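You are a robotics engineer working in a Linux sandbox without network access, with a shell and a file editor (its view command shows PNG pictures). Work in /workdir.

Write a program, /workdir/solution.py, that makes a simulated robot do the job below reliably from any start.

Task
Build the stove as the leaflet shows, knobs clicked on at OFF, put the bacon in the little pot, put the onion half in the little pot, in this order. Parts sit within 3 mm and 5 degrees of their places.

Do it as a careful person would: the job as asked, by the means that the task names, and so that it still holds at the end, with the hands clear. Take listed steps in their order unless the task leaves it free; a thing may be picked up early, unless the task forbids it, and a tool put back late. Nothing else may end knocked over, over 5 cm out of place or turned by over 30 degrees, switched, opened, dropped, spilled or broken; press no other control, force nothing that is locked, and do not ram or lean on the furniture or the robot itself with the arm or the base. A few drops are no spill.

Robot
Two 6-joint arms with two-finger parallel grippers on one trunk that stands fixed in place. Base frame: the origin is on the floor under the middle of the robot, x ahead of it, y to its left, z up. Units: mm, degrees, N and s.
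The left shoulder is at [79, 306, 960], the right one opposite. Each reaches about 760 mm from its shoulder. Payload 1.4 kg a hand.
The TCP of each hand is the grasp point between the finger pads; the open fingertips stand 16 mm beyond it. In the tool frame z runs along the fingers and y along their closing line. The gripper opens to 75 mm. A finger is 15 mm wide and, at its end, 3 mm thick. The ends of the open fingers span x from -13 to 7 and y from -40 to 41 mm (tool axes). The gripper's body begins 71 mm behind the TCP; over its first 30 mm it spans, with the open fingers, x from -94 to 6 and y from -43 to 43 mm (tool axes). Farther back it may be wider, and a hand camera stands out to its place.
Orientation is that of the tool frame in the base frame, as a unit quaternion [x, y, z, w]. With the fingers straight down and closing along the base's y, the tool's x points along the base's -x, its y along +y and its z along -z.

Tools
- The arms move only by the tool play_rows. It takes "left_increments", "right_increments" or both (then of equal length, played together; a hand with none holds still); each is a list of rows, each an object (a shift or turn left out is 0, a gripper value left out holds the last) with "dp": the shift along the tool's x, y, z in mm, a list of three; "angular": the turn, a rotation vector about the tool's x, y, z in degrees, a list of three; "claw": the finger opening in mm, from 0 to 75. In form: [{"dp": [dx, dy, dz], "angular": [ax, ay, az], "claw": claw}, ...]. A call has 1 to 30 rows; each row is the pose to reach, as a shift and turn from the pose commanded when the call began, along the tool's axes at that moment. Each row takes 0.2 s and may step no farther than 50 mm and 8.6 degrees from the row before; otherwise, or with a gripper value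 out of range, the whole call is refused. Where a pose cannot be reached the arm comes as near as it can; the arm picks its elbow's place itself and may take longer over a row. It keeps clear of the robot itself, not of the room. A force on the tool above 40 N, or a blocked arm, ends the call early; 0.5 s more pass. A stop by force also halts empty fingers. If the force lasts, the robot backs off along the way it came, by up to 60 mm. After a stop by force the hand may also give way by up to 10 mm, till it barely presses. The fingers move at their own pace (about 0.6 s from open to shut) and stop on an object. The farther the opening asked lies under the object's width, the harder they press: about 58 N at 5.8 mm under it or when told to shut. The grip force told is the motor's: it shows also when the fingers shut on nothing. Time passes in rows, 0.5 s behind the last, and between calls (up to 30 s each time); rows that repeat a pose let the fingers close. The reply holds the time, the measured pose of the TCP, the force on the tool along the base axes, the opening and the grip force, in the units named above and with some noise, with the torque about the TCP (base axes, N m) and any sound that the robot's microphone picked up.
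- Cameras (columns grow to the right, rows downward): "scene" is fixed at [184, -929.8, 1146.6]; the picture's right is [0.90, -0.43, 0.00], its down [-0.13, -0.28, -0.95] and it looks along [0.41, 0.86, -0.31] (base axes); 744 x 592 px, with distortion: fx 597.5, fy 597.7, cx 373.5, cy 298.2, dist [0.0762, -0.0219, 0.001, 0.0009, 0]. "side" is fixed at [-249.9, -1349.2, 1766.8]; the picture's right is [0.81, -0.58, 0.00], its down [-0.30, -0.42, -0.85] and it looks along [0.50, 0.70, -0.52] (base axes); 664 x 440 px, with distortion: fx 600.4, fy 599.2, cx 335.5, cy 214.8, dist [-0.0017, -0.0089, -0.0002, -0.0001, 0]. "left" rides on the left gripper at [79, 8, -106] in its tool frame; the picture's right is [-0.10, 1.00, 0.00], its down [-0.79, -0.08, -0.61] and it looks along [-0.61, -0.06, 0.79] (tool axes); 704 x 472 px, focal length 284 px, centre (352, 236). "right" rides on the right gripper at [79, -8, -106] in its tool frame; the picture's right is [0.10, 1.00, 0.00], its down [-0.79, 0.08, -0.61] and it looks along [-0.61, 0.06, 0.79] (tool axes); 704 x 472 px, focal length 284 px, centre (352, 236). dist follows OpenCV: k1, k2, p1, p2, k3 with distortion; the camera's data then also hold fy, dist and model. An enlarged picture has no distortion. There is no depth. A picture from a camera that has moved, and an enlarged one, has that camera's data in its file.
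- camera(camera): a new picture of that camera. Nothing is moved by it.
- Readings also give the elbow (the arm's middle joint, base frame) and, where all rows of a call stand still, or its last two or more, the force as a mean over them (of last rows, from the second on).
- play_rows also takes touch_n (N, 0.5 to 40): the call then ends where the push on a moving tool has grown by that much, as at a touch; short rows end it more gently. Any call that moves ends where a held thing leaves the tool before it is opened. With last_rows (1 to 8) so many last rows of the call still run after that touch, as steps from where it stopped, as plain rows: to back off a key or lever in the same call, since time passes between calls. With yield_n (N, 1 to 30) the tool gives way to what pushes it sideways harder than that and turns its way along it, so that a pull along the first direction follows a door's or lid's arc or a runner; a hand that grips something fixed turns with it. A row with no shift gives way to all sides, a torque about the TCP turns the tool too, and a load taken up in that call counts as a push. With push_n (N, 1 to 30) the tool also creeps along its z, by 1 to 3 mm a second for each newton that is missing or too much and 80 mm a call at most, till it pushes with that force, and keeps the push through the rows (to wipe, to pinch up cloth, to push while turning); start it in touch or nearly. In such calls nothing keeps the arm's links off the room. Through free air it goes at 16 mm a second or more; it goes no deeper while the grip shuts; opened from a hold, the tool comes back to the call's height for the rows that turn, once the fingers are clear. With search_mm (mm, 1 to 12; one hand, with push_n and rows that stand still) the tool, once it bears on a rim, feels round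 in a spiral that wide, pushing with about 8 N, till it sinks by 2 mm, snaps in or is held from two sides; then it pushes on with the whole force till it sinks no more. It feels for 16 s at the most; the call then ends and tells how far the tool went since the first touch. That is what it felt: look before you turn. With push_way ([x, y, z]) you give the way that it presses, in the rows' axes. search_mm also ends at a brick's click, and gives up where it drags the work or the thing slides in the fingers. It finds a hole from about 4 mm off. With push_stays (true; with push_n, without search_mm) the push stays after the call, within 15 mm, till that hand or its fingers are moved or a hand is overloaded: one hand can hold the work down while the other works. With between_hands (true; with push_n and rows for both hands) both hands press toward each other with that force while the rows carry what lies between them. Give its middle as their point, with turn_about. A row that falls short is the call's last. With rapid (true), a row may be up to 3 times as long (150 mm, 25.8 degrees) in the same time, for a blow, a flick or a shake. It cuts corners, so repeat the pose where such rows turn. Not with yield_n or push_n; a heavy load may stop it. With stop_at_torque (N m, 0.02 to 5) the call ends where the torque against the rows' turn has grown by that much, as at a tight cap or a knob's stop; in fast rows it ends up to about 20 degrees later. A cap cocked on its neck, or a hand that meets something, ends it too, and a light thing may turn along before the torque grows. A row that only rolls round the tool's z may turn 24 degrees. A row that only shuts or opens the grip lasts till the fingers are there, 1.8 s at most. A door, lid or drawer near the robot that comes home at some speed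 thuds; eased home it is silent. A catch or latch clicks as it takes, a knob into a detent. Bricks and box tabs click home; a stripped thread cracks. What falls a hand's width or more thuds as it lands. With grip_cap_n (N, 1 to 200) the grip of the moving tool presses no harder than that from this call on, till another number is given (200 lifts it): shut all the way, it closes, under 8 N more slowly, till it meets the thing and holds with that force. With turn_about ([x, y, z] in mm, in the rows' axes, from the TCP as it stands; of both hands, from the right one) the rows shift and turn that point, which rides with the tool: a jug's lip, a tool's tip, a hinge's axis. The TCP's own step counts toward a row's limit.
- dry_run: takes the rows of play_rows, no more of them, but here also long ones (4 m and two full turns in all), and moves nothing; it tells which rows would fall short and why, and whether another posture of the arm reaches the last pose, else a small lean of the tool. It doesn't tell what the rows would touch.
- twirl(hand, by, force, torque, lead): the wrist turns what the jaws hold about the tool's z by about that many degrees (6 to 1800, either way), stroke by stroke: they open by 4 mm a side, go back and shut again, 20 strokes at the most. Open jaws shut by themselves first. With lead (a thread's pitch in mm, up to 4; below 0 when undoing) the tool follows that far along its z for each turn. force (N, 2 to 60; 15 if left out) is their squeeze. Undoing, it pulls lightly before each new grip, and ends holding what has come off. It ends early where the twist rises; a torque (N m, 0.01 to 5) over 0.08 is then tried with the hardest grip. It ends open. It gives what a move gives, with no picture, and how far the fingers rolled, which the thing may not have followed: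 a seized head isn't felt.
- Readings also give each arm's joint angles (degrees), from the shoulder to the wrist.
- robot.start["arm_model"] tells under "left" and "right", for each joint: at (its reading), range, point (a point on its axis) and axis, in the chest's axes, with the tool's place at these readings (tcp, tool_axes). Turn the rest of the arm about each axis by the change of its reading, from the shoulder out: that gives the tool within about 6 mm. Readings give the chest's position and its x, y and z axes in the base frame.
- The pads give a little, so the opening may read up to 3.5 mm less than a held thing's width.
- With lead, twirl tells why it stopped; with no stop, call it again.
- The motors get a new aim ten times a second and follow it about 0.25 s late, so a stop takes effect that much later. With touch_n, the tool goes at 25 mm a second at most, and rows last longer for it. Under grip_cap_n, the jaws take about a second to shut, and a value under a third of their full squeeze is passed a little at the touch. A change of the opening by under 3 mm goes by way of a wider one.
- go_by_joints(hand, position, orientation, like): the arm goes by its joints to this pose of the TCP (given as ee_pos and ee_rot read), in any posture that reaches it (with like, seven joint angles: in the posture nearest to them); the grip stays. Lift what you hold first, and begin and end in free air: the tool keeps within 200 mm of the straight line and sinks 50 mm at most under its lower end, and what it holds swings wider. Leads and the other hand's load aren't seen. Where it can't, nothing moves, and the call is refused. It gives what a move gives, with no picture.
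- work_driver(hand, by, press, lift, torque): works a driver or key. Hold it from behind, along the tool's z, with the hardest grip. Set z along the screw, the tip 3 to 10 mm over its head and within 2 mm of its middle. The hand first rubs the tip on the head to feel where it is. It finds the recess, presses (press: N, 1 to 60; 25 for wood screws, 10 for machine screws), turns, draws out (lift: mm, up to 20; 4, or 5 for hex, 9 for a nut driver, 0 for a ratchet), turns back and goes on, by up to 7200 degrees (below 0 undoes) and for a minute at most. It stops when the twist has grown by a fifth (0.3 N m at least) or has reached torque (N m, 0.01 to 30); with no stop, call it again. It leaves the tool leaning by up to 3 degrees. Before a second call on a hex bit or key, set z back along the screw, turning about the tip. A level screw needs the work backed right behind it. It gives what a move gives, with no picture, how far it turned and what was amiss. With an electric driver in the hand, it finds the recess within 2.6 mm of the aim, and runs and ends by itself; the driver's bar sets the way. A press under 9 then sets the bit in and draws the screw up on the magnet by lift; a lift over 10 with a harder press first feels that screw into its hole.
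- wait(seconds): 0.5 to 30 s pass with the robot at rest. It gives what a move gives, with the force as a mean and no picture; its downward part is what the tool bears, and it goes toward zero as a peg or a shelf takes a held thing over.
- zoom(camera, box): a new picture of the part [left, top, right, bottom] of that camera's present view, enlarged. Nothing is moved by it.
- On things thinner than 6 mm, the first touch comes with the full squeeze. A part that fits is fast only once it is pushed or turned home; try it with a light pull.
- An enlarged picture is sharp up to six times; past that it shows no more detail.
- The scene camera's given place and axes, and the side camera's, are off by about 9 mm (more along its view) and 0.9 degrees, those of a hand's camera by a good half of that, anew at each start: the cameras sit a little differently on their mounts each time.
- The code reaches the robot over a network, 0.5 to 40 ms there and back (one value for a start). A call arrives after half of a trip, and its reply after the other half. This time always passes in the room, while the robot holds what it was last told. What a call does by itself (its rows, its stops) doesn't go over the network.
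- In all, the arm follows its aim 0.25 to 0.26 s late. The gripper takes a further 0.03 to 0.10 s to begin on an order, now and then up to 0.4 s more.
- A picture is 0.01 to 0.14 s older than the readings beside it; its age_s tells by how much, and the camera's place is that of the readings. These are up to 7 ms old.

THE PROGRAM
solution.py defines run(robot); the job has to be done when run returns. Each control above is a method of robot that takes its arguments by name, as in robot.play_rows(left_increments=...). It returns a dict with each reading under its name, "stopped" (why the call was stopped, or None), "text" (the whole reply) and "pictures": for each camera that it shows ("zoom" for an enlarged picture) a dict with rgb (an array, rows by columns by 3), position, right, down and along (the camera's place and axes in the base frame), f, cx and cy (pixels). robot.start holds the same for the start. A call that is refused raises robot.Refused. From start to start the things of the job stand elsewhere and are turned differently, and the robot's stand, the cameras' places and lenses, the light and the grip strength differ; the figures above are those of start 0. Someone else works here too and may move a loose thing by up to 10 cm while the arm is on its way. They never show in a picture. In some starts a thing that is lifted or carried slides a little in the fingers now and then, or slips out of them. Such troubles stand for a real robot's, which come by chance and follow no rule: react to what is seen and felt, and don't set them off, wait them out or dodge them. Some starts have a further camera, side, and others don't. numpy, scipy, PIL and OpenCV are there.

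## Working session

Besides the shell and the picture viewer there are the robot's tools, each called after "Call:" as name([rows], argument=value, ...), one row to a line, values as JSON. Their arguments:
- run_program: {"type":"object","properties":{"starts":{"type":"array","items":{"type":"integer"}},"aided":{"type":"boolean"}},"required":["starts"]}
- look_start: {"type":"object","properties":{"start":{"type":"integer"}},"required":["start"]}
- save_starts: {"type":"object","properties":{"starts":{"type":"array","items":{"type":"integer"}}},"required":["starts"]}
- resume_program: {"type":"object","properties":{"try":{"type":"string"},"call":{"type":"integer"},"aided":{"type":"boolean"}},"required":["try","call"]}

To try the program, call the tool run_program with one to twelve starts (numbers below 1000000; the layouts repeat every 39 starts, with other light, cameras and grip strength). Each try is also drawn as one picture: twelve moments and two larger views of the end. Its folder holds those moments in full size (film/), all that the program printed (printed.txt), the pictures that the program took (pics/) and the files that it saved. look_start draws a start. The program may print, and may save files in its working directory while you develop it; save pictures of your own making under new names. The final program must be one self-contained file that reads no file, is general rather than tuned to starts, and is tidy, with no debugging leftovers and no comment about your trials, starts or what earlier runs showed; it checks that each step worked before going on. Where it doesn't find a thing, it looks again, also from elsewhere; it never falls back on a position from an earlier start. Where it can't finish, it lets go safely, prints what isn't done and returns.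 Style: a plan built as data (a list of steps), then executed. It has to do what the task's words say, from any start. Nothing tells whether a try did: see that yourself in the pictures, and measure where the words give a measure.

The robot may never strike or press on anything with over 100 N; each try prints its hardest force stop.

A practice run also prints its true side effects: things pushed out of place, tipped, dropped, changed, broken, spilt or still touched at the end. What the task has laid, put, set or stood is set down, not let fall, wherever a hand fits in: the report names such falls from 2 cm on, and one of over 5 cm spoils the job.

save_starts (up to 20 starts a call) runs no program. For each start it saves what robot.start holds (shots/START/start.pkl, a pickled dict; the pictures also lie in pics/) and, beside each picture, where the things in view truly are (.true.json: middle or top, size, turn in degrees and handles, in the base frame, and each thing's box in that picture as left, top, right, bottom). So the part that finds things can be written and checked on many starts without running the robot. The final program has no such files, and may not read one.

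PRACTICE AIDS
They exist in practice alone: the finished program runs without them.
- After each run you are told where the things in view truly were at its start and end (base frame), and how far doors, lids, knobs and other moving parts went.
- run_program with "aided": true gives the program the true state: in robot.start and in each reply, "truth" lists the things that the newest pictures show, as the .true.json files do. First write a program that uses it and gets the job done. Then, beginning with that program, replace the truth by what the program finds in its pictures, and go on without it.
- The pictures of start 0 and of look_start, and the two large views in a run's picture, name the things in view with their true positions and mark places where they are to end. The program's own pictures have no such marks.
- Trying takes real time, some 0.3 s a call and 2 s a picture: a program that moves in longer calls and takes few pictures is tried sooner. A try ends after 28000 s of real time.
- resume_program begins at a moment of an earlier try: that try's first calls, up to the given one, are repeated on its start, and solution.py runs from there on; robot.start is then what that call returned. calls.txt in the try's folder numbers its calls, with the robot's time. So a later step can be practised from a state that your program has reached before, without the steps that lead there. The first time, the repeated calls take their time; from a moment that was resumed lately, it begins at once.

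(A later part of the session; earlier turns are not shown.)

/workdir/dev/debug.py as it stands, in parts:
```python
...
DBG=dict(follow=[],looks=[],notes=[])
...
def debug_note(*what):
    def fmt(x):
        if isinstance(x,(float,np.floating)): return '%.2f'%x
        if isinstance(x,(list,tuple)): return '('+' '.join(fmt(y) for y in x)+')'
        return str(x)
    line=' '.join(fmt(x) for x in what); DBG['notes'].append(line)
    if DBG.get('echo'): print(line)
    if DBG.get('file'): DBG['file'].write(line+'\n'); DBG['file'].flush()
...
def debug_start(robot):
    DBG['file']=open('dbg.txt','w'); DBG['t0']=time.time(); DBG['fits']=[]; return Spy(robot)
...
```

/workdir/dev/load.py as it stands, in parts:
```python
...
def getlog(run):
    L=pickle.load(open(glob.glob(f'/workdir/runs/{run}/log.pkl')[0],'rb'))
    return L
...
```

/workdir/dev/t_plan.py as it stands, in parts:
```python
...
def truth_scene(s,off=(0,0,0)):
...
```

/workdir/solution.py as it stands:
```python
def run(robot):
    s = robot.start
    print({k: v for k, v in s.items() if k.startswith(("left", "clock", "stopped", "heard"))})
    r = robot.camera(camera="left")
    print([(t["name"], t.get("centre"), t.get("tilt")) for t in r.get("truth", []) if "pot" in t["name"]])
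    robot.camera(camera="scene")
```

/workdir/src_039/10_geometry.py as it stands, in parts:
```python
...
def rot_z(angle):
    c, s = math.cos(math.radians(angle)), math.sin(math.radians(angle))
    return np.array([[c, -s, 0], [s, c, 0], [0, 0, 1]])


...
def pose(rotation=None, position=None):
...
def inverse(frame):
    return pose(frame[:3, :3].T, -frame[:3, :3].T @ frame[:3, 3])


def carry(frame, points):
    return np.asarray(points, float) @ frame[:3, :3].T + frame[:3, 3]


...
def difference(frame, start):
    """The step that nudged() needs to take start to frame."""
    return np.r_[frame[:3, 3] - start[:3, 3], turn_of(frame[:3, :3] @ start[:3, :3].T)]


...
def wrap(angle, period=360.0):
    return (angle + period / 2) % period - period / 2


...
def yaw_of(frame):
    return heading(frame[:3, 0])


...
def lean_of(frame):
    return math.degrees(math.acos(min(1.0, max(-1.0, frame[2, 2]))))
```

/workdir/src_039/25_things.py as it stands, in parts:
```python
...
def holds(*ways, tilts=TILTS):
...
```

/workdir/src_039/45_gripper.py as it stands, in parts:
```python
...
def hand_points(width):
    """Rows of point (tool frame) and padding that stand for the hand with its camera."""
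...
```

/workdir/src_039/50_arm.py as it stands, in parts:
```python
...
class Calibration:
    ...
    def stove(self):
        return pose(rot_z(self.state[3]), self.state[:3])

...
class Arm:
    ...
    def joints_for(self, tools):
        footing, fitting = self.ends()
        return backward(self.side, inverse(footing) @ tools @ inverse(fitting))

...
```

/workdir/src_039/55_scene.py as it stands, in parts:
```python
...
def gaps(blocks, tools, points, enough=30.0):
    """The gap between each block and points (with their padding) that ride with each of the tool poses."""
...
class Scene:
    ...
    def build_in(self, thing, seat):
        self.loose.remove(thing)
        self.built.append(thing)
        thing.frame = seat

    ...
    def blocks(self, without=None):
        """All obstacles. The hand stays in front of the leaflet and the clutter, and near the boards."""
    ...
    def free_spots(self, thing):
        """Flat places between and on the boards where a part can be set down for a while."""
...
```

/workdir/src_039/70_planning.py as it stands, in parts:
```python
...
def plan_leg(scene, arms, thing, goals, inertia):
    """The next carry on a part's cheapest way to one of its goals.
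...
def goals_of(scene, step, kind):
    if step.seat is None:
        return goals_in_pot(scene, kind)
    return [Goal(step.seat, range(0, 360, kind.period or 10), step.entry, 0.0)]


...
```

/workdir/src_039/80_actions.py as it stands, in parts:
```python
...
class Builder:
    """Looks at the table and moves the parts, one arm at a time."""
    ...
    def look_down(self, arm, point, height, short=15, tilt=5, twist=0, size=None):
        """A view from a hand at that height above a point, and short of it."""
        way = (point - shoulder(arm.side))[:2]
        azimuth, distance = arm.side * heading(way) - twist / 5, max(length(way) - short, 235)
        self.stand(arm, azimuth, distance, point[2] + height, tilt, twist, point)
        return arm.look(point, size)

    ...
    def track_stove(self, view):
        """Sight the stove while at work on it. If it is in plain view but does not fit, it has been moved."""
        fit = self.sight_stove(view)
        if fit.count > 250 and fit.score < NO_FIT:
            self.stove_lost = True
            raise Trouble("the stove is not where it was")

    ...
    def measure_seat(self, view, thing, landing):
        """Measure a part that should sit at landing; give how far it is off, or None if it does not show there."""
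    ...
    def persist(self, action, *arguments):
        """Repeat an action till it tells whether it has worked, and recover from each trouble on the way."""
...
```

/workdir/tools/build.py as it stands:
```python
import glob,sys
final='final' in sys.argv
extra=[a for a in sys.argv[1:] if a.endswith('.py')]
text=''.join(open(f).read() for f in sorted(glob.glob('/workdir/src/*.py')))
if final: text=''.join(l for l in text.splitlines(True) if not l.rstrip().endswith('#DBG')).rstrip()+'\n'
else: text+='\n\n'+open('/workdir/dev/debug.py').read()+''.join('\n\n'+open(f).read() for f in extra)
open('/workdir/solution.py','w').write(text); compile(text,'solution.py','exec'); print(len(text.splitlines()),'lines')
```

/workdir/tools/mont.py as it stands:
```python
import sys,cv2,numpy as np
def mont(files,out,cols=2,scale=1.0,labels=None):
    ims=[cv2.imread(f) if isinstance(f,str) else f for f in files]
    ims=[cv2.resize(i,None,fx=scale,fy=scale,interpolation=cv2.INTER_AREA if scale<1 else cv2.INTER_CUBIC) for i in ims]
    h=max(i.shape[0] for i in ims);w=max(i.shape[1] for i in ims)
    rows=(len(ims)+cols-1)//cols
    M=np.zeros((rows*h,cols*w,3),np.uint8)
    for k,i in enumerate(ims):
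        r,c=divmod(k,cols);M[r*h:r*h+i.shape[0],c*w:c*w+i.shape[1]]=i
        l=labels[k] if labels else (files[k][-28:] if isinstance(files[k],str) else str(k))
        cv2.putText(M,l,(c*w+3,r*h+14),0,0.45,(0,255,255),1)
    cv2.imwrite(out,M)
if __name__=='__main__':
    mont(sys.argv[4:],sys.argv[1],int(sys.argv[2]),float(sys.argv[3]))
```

Call:
resume_program(try="042_start275", call=284, aided=true)

```text
start 275: the program ran to its end; ended at 535 s after 2 calls; force stops 0; side effects: little pot is still touched; picture: runs/045_start275/film.png
truly, at the start (base frame, mm): table stove middle [418.0, 173.0, 775.0], turned 93.0 degrees; alloy ring base middle [285.0, 405.0, 758.0], turned -90.0 degrees; brass flame ring middle [513.0, 398.0, 755.0], turned -46.0 degrees; black flame cover middle [235.0, -198.0, 755.0], turned -121.0 degrees; pan support middle [282.0, 549.0, 774.0], turned -175.0 degrees; alloy ring base middle [377.0, 405.0, 758.0], turned -90.0 degrees; brass flame ring middle [237.0, 158.0, 746.0], turned -59.0 degrees; black flame cover middle [462.0, -48.0, 756.0], turned -90.0 degrees; pan support middle [470.0, 548.0, 774.0], turned -45.0 degrees; little pot middle [468.0, -188.0, 777.0], turned -90.0 degrees; stove knob middle [232.0, -117.0, 760.0], turned 58.0 degrees; stove knob middle [343.0, -128.0, 762.0], turned -90.0 degrees; bacon middle [258.0, -317.0, 753.0], turned -105.0 degrees; little pot top [468.0, -188.0, 753.0], turned 90.0 degrees; onion half middle [350.0, -266.0, 763.0], turned -143.0 degrees; stove grate board middle [400.0, 490.0, 759.0], turned -90.0 degrees
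truly, at the end (base frame, mm): table stove middle [418.0, 173.0, 775.0], turned 93.0 degrees; alloy ring base middle [386.0, 253.0, 806.0], turned -155.0 degrees; brass flame ring middle [394.0, 90.0, 815.0], turned -81.0 degrees; black flame cover middle [384.0, 253.0, 823.0], turned -97.0 degrees; pan support middle [395.0, 90.0, 817.0], turned 93.0 degrees; alloy ring base middle [394.0, 90.0, 806.0], turned -145.0 degrees; brass flame ring middle [385.0, 253.0, 815.0], turned -54.0 degrees; black flame cover middle [394.0, 90.0, 823.0], turned -75.0 degrees; pan support middle [385.0, 254.0, 817.0], turned -87.0 degrees; little pot middle [418.0, 231.0, 903.0], turned -86.0 degrees; stove knob middle [491.0, 222.0, 809.0], turned 92.0 degrees; stove knob middle [496.0, 132.0, 809.0], turned 93.0 degrees; bacon middle [258.0, -317.0, 753.0], turned -105.0 degrees; little pot top [418.0, 233.0, 879.0], turned 94.0 degrees; onion half middle [350.0, -266.0, 763.0], turned -143.0 degrees; stove grate board middle [400.0, 490.0, 759.0], turned -90.0 degrees
{'stopped': None, 'clock': 535.2, 'left_ee_pos': [450.0, 278.7, 962.1], 'left_ee_rot': [0.312, 0.887, -0.062, 0.334], 'left_wrist_force': [4.9, 0.4, -5.2], 'left_wrist_torque': [0.34, -0.22, 0.02], 'left_width': 4.5, 'left_finger_force': 60.3, 'left_joint angles': [-1.6, 2.7, 0.0, 111.5, 30.4, 70.5, -34.1], 'left_elbow': [93.7, 300.7, 1221.3], "left joints allow a turn about the tool's z of": [80.0, -160.0]}
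[('little pot', [417.0, 232.0, 902.0], 4), ('little pot', None, None)]
```

```bash
cd /workdir && cp final_042.py solution.py && ls runs/044_start275/pics runs/045_start275/pics | tr '\n' ' ' && python tools/mont.py view/m275.png 2 0.8 $(ls runs/044_start275/pics/*left.png | tail -1) $(ls runs/045_start275/pics/*left.png | tail -1) runs/042_start275/pics/329_left.png runs/042_start275/pics/336_left.png
```

```text
runs/044_start275/pics: 325_left.json 325_left.png 326_scene.json 326_scene.png  runs/045_start275/pics: 327_left.json 327_left.png 328_scene.json 328_scene.png 
```

View /workdir/view/m275.png

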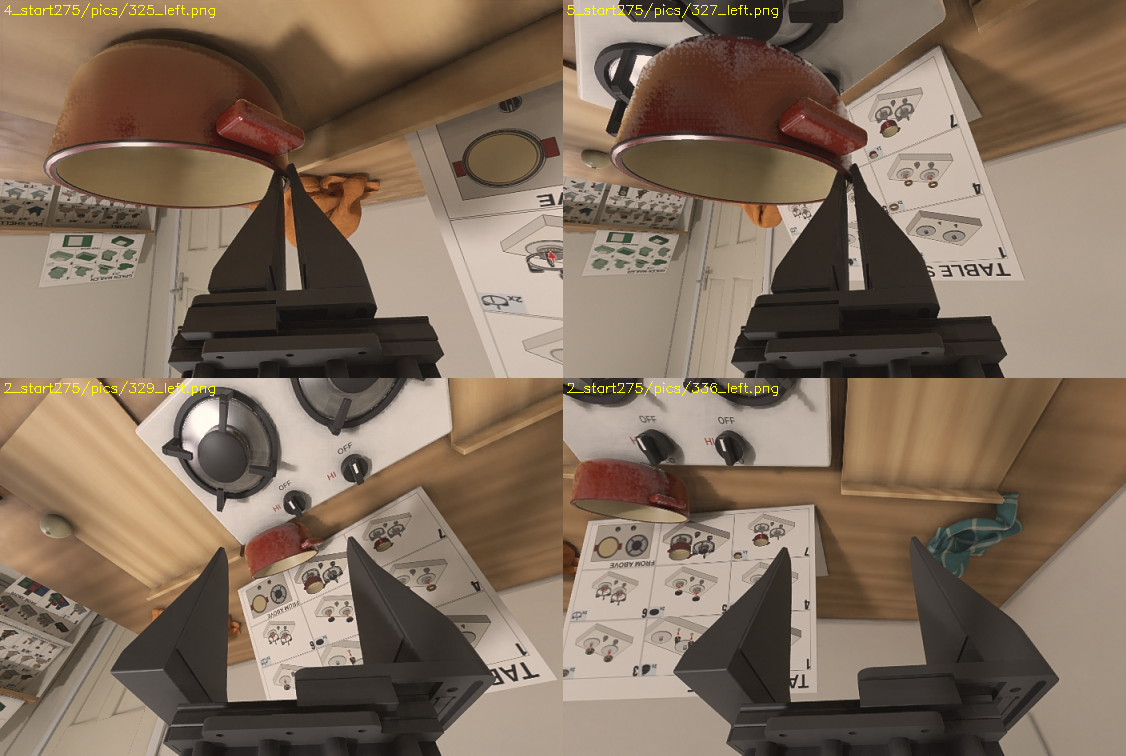

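```bash
cd /workdir && export OMP_NUM_THREADS=1 OPENBLAS_NUM_THREADS=1 && cat > dev/t_potslide.py <<'EOF'
exec(open('/workdir/dev/load.py').read())
rows=[]
for d in sorted(sum((glob.glob(f'/workdir/runs/{p}/log.pkl') for p in sys.argv[1:]),[])):
    run=d.split('/')[-2]; L=getlog(run); last=None
    for f in L['fits']:
        if f['what']=='in hand' and f['kind']==5 and last!='in hand':
            l=L['looks'][f['i']]; tool=f['view']@inverse(l['mount'])
            g0,g1=inverse(tool)@f['expected'],inverse(tool)@f['frame']
            tip=np.array([0,0,14.1])
            p0,p1=carry(inverse(g0),tip),carry(inverse(g1),tip)
            dd=difference(g1@inverse(g0),HOME)
            rows.append((run,f['i'],180-lean_of(tool),56-p0[2],56-p1[2],dd[3:],l['width'],f['score']))
        last=f['what'] if f['what']!='stove' else last
A=np.array([(r[2],r[3],r[4],r[4]-r[3],r[6]) for r in rows]); print(len(A)); print('tilt depth0 depth1 change width'); print(np.percentile(A,[0,2,10,50,90,98,100],axis=0))
for r in sorted(rows,key=lambda r:r[4])[:14]: print(r[0],r[1],'tilt %.0f depth %.1f -> %.1f'%r[2:5],r[5],r[6],'%.2f'%r[7])
EOF
python dev/t_potslide.py '03[3-9]_*' '04[0-3]_*'; cat src/45_gripper.py | sed -n 1,40p
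```

```text
130
tilt depth0 depth1 change width
[[ 0.25  8.05  5.26 -6.66  3.1 ]
 [ 0.64  9.27  7.55 -4.38  3.3 ]
 [ 7.77 10.24  9.49 -1.52  4.2 ]
 [36.13 12.05 11.92 -0.09  4.9 ]
 [51.62 14.44 14.48  1.08  5.2 ]
 [52.2  15.36 15.62  2.69  5.4 ]
 [52.61 16.28 16.37  5.1   5.6 ]]
035_start85 48 tilt 40 depth 11.6 -> 5.3 [-4.04 -1.81  2.77] 4.7 0.65
039_start162 64 tilt 49 depth 9.9 -> 7.1 [-3.64  1.24  1.89] 5.1 0.52
039_start162 70 tilt 41 depth 8.0 -> 7.5 [ 4.02  0.6  -3.14] 5.0 0.70
039_start170 57 tilt 40 depth 10.4 -> 7.6 [-6.83 -0.7  -0.31] 4.4 0.65
040_start247 52 tilt 36 depth 12.8 -> 8.2 [-7.9  -2.48 -5.68] 3.4 0.68
035_start80 67 tilt 1 depth 15.0 -> 8.3 [-3.54  2.74 -5.35] 4.4 0.64
038_start196 52 tilt 43 depth 10.1 -> 8.6 [-6.58 -0.09  0.54] 4.2 0.69
038_start162 55 tilt 49 depth 11.1 -> 8.8 [-3.42  0.92  2.84] 5.1 0.56
035_start117 72 tilt 52 depth 9.7 -> 8.8 [-1.78 -0.93  3.36] 4.5 0.66
037_start107 59 tilt 52 depth 13.1 -> 8.9 [-0.24  0.33  4.23] 5.1 0.59
034_start79 55 tilt 42 depth 12.0 -> 9.4 [-2.76 -3.85  1.78] 3.3 0.65
035_start80 62 tilt 36 depth 11.0 -> 9.5 [-3.09 -0.04  0.99] 4.9 0.54
039_start158 66 tilt 36 depth 12.6 -> 9.5 [-3.82  0.4   0.42] 4.6 0.59
035_start92 58 tilt 37 depth 9.3 -> 9.5 [ 2.52  0.21 -0.08] 4.7 0.60
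# ---------------------------------------------------------------- the gripper

# A finger's corners in the tool frame, with y counted from its pad.
FINGER_FRONT = np.array([(6, 0, 14.1), (6, 2.6, 14.1), (5.6, 7.6, -11.9), (6.6, 23.5, -52.9)])
FINGER_BACK = np.array([(-6.8, 0, 14.1), (-43.5, 1.7, -28.2), (-95, 0, -53)])
OPEN = 75.0


def on_finger(points, width, side):
    return (np.asarray(points, float) + [0, width / 2, 0]) * [1, side, 1]


def finger_edges(width):
    """The edges of both fingers that the hand's camera sees."""
    shape, facing = Shape(1.5), (1, 0, -1)
    for side in (-1, 1):
        corners = on_finger(np.vstack([FINGER_BACK[1::-1], FINGER_FRONT]), width, side)
        for i in range(5):
            shape.line(corners[i], corners[i + 1], facing, facing, spacing=0.7 if i == 2 else None)
    return shape


def gripper_mask(view, tool, width):
    """The pixels that the hand itself covers."""
    hulls = [[(x, y, z) for x, z in ((8, -61), (8, -100), (-95, -72), (-95, -100)) for y in (-62, 62)]]
    for side in (-1, 1):
        waist = [FINGER_FRONT[2], (6, 0, -12), (-30, 0, -12)]
        hulls.append(on_finger([*FINGER_FRONT[:2], FINGER_BACK[0], *waist], width, side))
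        hulls.append(on_finger([*waist, FINGER_FRONT[3], (6, 0, -62), (6, 23, -72), *FINGER_BACK[1:], (-95, 0, -62)],
                               width, side))
    mask = np.ones(view.rgb.shape[:2], np.uint8)
    for hull in hulls:
        pixels = np.clip(view.project(carry(tool, hull)), -20000, 20000).astype(np.int32)
        cv2.fillConvexPoly(mask, cv2.convexHull(pixels), 0)
    return (cv2.distanceTransform(mask, cv2.DIST_L2, 3) < view.f / 90 + 1).astype(np.uint8)


def camera_mount(picture, nominal, width):
    """The camera's true pose in the tool frame, from where the open fingers show in its picture."""
    view, fingers = View(picture, nominal), [(finger_edges(width), HOME)]
```

```bash
cd /workdir && cat dev/t_plan.py; cat dev/t_potmove.py; cat tools/lay.py | head -30; sed -n 40,60p src/45_gripper.py
```

```text
exec(open('/workdir/dev/load.py').read())
def truth_scene(s,off=(0,0,0)):
    S=pickle.load(open(f'/workdir/shots/{s}/start.pkl','rb')); cal=Calibration(); arms=[Arm(FakeRobot(S),h,cal) for h in SIDES]
    T=truth(s); st=[t for t in T if t['name']=='table stove'][0]; cal.put_stove(pose(rot_z(st['yaw']),(*st['centre'][:2],792))); scene=Scene(cal)
    B={t['name']:t for t in T if 'board' in t['name']}
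    l,r=B.get('stove grate board'),B.get('little pot board')
    c=st['centre']
    lp=l['centre'][:2] if l else ([r['centre'][0],r['centre'][1]+630] if r else [c[0]-35,c[1]+315]); rp=r['centre'][:2] if r else [lp[0],lp[1]-630]
    scene.boards=[shift(*lp,740),shift(*rp,740)]
    for t in T:
        if t['name'] in NAMES:
            k=NAMES[t['name']]
            if t['tilt']==90: k=BACON_ON_SIDE; t=dict(t,tilt=0,centre=t['centre'])
            R=scene.rests(k,np.array(t['centre']),t['yaw']); f=min(R,key=lambda f:abs(lean_of(f)-t['tilt'])+abs(carry(f,[0,0,k.height/2])[2]-t['centre'][2]))
            f[:3,3]+=t['centre']-carry(f,[0,0,k.height/2]); scene.loose.append(Thing(k,shift(*off)@f))
    scene.boards=[shift(*off)@b for b in scene.boards]; cal.state[:3]+=off
    return scene,arms
if __name__=='__main__':
  dx=float(([a[1:] for a in sys.argv[1:] if a[0]=='x']+[0])[0]); lim=float(([a[1:] for a in sys.argv[1:] if a[0]=='c']+[0])[0])
  for s in [int(a) for a in sys.argv[1:] if a.isdigit()]:
    scene,arms=truth_scene(s,(dx,0,0)); out=[]; t0=time.time()
    for step in PLAN[:-1]:
        cands=[t for t in scene.loose if t.kind.name==step.name]
        txt=''; worst=0
        for n in range(3):
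            def goals(k): return goals_of(scene,step,k)
            leg,thing=min(((plan_leg(scene,arms,t,goals(t.kind),3),t) for t in cands),key=lambda p:p[0].cost); cands=[thing]; worst=max(worst,leg.cost)
            bl=scene.blocks(thing); a=thing.frame@leg.hold; b=scene.stove@leg.landing@leg.hold
            g=[gaps(bl,x[None],hand_points(leg.width+8)).min() for x in (a,b)]; q=[leg.arm.joints_for(x) for x in (a,b)]
            tilt=np.degrees(np.arctan2(leg.hold[2,0],-leg.hold[2,2]))
            txt+='%s%.0f t%.0f e%.0f/%.0f g%.0f/%.0f'%(leg.arm.hand[0].upper(),leg.cost,tilt,q[0][2],q[1][2],*g)+(' l%.0f'%lean_of(leg.landing) if lean_of(leg.landing)>1 else '')+('' if leg.final else '>')
            if step.seat is None and leg.final: txt+=' d%.0f'%(leg.landing[2,3]-53.9)+' @%.0f,%.0f'%tuple((scene.stove[:3,:3]@(leg.landing-scene.pot.frame)[:3,3])[:2])
            if leg.final:
                scene.loose.remove(thing); thing.frame=leg.landing; scene.built.append(thing)
                if step.seat is None: thing.frame=pose(rot_z(yaw_of(leg.landing)),(*carry(leg.landing,UP*14)[:2],53.9))
                break
            f=scene.stove@leg.landing; thing.frame=pose(rot_z(yaw_of(f)),scene.grounded(f[None,:2,3])[0])
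        if worst>lim or step.seat is None: out.append(step.name.split()[-1][:3]+':'+txt)
    print(s,'%.0fs'%(time.time()-t0),' | '.join(out),flush=True)
exec(open('/workdir/dev/load.py').read())
for d in sorted(sum((glob.glob(f'/workdir/runs/{p}') for p in sys.argv[1:]),[])):
    run=d.split('/')[-1]
    try: L=getlog(run)
    except Exception as e: continue
    out=[];last=None
    what={f['i']:(f['what'],ALLK[f['kind']].name) for f in L['fits']}
    for i,l in enumerate(L['looks']):
        T=l['truth'] or []
        p=[t for t in T if t['name']=='little pot']; st=[t for t in T if t['name']=='table stove']
        if not p or not st: continue
        true=carry(inverse(pose(rot_z(st[0]['yaw']),(*st[0]['centre'][:2],792))),p[0]['centre'])
        if length(true[:2]-[82,28])<8 and abs(p[0]['centre'][2]-870)<1:
            v=np.round(true[:2]-[82,28],1)
            if last is None or length(v-last)>0.3: out.append((i,what.get(i),tuple(float(x) for x in v)))
            last=v
    print(run,out)
import json,glob,sys
def things(s):
    T={}
    for f in glob.glob(f'/workdir/shots/{s}/pics/*.true.json'):
        for t in json.load(open(f))['things']:
            if 'centre' in t: T[(t['name'],tuple(t['centre']))]=t
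    return [t for k,t in sorted(T.items())]
if __name__=='__main__':
  sh={'alloy ring base':'A','bacon':'bac','black flame cover':'C','brass flame ring':'R','little pot':'pot','onion half':'oni','pan support':'P','stove knob':'K','table stove':'STOVE'}
  for s in range(int(sys.argv[1]),int(sys.argv[2])):
    print(s,' '.join(f"{sh[t['name']]}({t['centre'][0]:.0f},{t['centre'][1]:.0f},{t['centre'][2]:.0f}{'|y%d'%t['yaw'] if t['name'] in('table stove','little pot') else ''}{'|T%d'%t['tilt'] if t['tilt'] else ''})" for t in things(s) if t['name'] in sh))
    view, fingers = View(picture, nominal), [(finger_edges(width), HOME)]
    depths = [pose(None, nominal[:3, 2] * depth) for depth in range(-12, 13, 3)]
    fits = [refine([view], fingers, HOME, spread(5, 0.4), reach=1.5, start=frame)
            for _, frame in slide(view, fingers, depths, 14, grain=0.5, keep=4)]
    return inverse(max(fits, key=lambda fit: fit.score).frame) @ nominal


def hand_points(width):
    """Rows of point (tool frame) and padding that stand for the hand with its camera."""
    rows = []
    for side, z in itertools.product((-1, 1), (16, 12, 8, *range(3, -54, -7))):
        thickness = np.interp(-z, -FINGER_FRONT[1:, 2], FINGER_FRONT[1:, 1])
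        back = np.interp(-z, (-16, 28, 41, 53), (-6.8, -43.5, -62, -95))
        section = [(x, thickness, z) for x in np.linspace(6, back, 1 + math.ceil((6 - back) / 14))]
        rows += [(*point, 0.0) for point in on_finger([*section, (6, 0, z), (back, 0, z)], width, side)]
    rows += [(x, y, -66, 6) for x in (2, -44, -90) for y in range(-56, 57, 16)]
    rows += [(x, 0, -113, 12) for x in (20, 40, 60)]
    rows += [(87 + x, y, -111 + z, 6) for x, z in ((-16, -2), (16, 2), (2, -16), (-2, 16)) for y in (-19, 0, 19)]
    return np.array(rows + [(-44, 0, z, 40) for z in (-110, -166, -240)] + [(-95, 0, -180, 45)])
```

```bash
cd /workdir && export OMP_NUM_THREADS=1 OPENBLAS_NUM_THREADS=1 && ls shots | tr '\n' ' ' && cat > dev/t_potdeep.py <<'EOF'
_n=__name__; __name__='x'
exec(open('/workdir/dev/t_plan.py').read())
off_handles=[a for a in AZIMUTHS if abs(wrap(a,180))<=50]
def H(tip):
    e=39-tip
    return holds(*[Way(off_handles,3.5,(tip,),-3.6-0.45*e,aside,0.17+0.022*e) for aside in (-59.3,59.3)],tilts=TILTS[4:])
for s in [int(a) for a in sys.argv[1:]]:
    out=[]
    for tip in (39,33,28):
        scene,arms=truth_scene(s); POT.holds.poses[...]=H(tip).poses
        for step in PLAN[:10]:
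            t=next(t for t in scene.loose if t.kind.name==step.name); scene.build_in(t,step.seat)
        step=PLAN[10]; thing=next(t for t in scene.loose if t.kind is POT)
        leg=plan_leg(scene,arms,thing,goals_of(scene,step,POT),3)
        bl=scene.blocks(thing); a=thing.frame@leg.hold; b=scene.stove@leg.landing@leg.hold
        g=[gaps(bl,x[None],hand_points(leg.width+8)).min() for x in (a,b)]; q=[leg.arm.joints_for(x) for x in (a,b)]
        tilt=np.degrees(np.arctan2(leg.hold[2,0],-leg.hold[2,2]))
        out.append('%s%4.1f t%2.0f e%3.0f/%3.0f g%2.0f/%2.0f'%(leg.arm.hand[0].upper(),leg.cost,tilt,q[0][2],q[1][2],*g)+(' ' if leg.final else '>'))
    print('%2d'%s,' | '.join(out),flush=True)
EOF
python dev/t_potdeep.py $(seq 0 9) > /tmp/a.txt & python dev/t_potdeep.py $(seq 10 19) > /tmp/b.txt; wait; cat /tmp/a.txt /tmp/b.txt
```

```text
0 1 10 11 12 13 14 15 16 17 18 19 2 3 4 5 6 7 8 9  0 R22.1 t-41 e 54/ 60 g30/22> | R22.5 t-41 e 53/ 67 g30/17> | R22.9 t-41 e 52/ 67 g26/16>
 1 R 6.7 t-41 e 75/ 62 g26/30  | R 6.7 t-41 e 74/ 62 g24/30  | R 6.7 t-41 e 74/ 61 g22/28 
 2 R 7.4 t-47 e120/ 57 g29/30  | R 7.5 t-47 e120/ 56 g26/30  | R 7.6 t-47 e119/ 55 g24/28 
 3 L 6.4 t-44 e 55/106 g30/30  | L 6.5 t-44 e 53/106 g30/30  | L 6.7 t-44 e 52/106 g28/28 
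 4 R14.4 t-22 e 56/ 74 g30/30> | R14.4 t-22 e 57/ 75 g30/30> | R14.3 t-22 e 57/ 75 g28/28>
 5 L12.1 t-50 e 49/101 g30/30  | L12.4 t-50 e 47/101 g30/30  | L12.7 t-50 e 45/101 g28/28 
 6 R 6.8 t-50 e 98/ 55 g23/30  | R 7.0 t-53 e100/ 61 g23/30  | R 7.0 t-53 e 99/ 59 g20/28 
 7 R 7.1 t-41 e 95/ 56 g30/30  | R 7.2 t-41 e 95/ 56 g30/30  | R 7.2 t-41 e 95/ 55 g28/28 
 8 R 5.3 t-33 e 97/ 57 g30/30  | R 5.3 t-33 e 97/ 58 g30/30  | R 5.2 t-33 e 97/ 58 g28/28 
 9 R 4.8 t-33 e107/ 60 g30/30  | R 4.8 t-33 e107/ 58 g30/30  | R 4.8 t-33 e107/ 58 g28/28 
10 R 5.4 t-41 e125/ 62 g30/30  | R 5.4 t-41 e125/ 62 g30/30  | R 5.4 t-41 e124/ 61 g30/28 
11 R 7.3 t-47 e111/ 60 g19/30  | R 7.3 t-47 e111/ 59 g13/30  | L 7.5 t-33 e 51/113 g16/28 
12 R 4.0 t-28 e121/ 64 g30/30  | R 4.0 t-28 e122/ 64 g30/30  | R 4.0 t-22 e117/ 60 g28/28 
13 R 7.3 t-37 e 56/ 59 g10/30  | R 7.6 t-37 e 63/ 58 g 7/30  | R 7.7 t-37 e 63/ 59 g 6/28 
14 R 5.9 t-41 e107/ 56 g30/30  | R 5.9 t-41 e107/ 56 g30/30  | R 6.0 t-41 e106/ 58 g25/28 
15 L 6.2 t-44 e 57/112 g28/30  | L 6.3 t-44 e 56/112 g22/30  | L 6.4 t-44 e 55/112 g17/28 
16 R 3.5 t-22 e106/ 60 g30/30  | R 3.4 t-22 e106/ 61 g30/30  | R 3.4 t-22 e105/ 60 g28/28 
17 L 4.9 t-37 e 59/114 g30/30  | L 5.0 t-37 e 59/114 g30/30  | L 5.0 t-37 e 58/114 g28/28 
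18 L 7.9 t-47 e 53/100 g21/30  | L 8.1 t-47 e 51/100 g17/30  | R 8.1 t-50 e115/ 58 g28/28 
19 L 5.0 t-37 e 59/116 g27/30  | L 5.0 t-37 e 59/116 g27/30  | L 5.0 t-37 e 58/116 g26/28 
```

```bash
cd /workdir
cat > dev/x_pot.py <<'EOF'
_off=[a for a in AZIMUTHS if abs(wrap(a,180))<=50]
def _H(tip):
    e=39-tip
    return holds(*[Way(_off,3.5,(tip,),-3.6-0.45*e,aside,0.17+0.022*e) for aside in (-59.3,59.3)],tilts=TILTS[4:])
_check=Builder.check
def check(self,arm,thing,landing,leeway=None):
    if thing.kind is not POT: return _check(self,arm,thing,landing,leeway)
    if landing[2,3]<10: return
    for twist in (0,):
        view=self.look_down(arm,(self.scene.stove@landing)[:3,3],140,40,5,twist,300)
        self.track_stove(view); self.measure_seat(view,thing,landing)
Builder.check=check
TIPS=globals().get('TIPS',(28,33,28,33))
def _run(robot):
    robot=debug_start(robot); b=Builder(robot); sc=b.scene
    if not b.persist(b.survey) or not b.persist(b.work_on,PLAN[9]): return
    pot=lambda: next(t for t in sc.loose if t.kind is POT)
    home=pot().frame.copy(); rng=np.random.default_rng(int(abs(home[0,3])*1000))
    for n,tip in enumerate(TIPS):
        if tip: POT.holds.poses[...]=_H(tip).poses
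        debug_note('TIP',tip,len(DBG['looks']))
        if not b.persist(b.work_on,PLAN[10]): break
        if n==len(TIPS)-1: break
        spots=sc.free_spots(pot()); spot=spots[np.argmin(np.linalg.norm(spots[:,:2]-home[:2,3]+[20,0],axis=1))]
        back=Step('back',POT.name,inverse(sc.stove)@pose(rot_z(yaw_of(home)+rng.uniform(-40,40)),spot),0.0)
        if not b.persist(b.work_on,back): break
    b.persist(b.retire)
EOF
python tools/build.py dev/x_pot.py
```

```text
2283 lines
```

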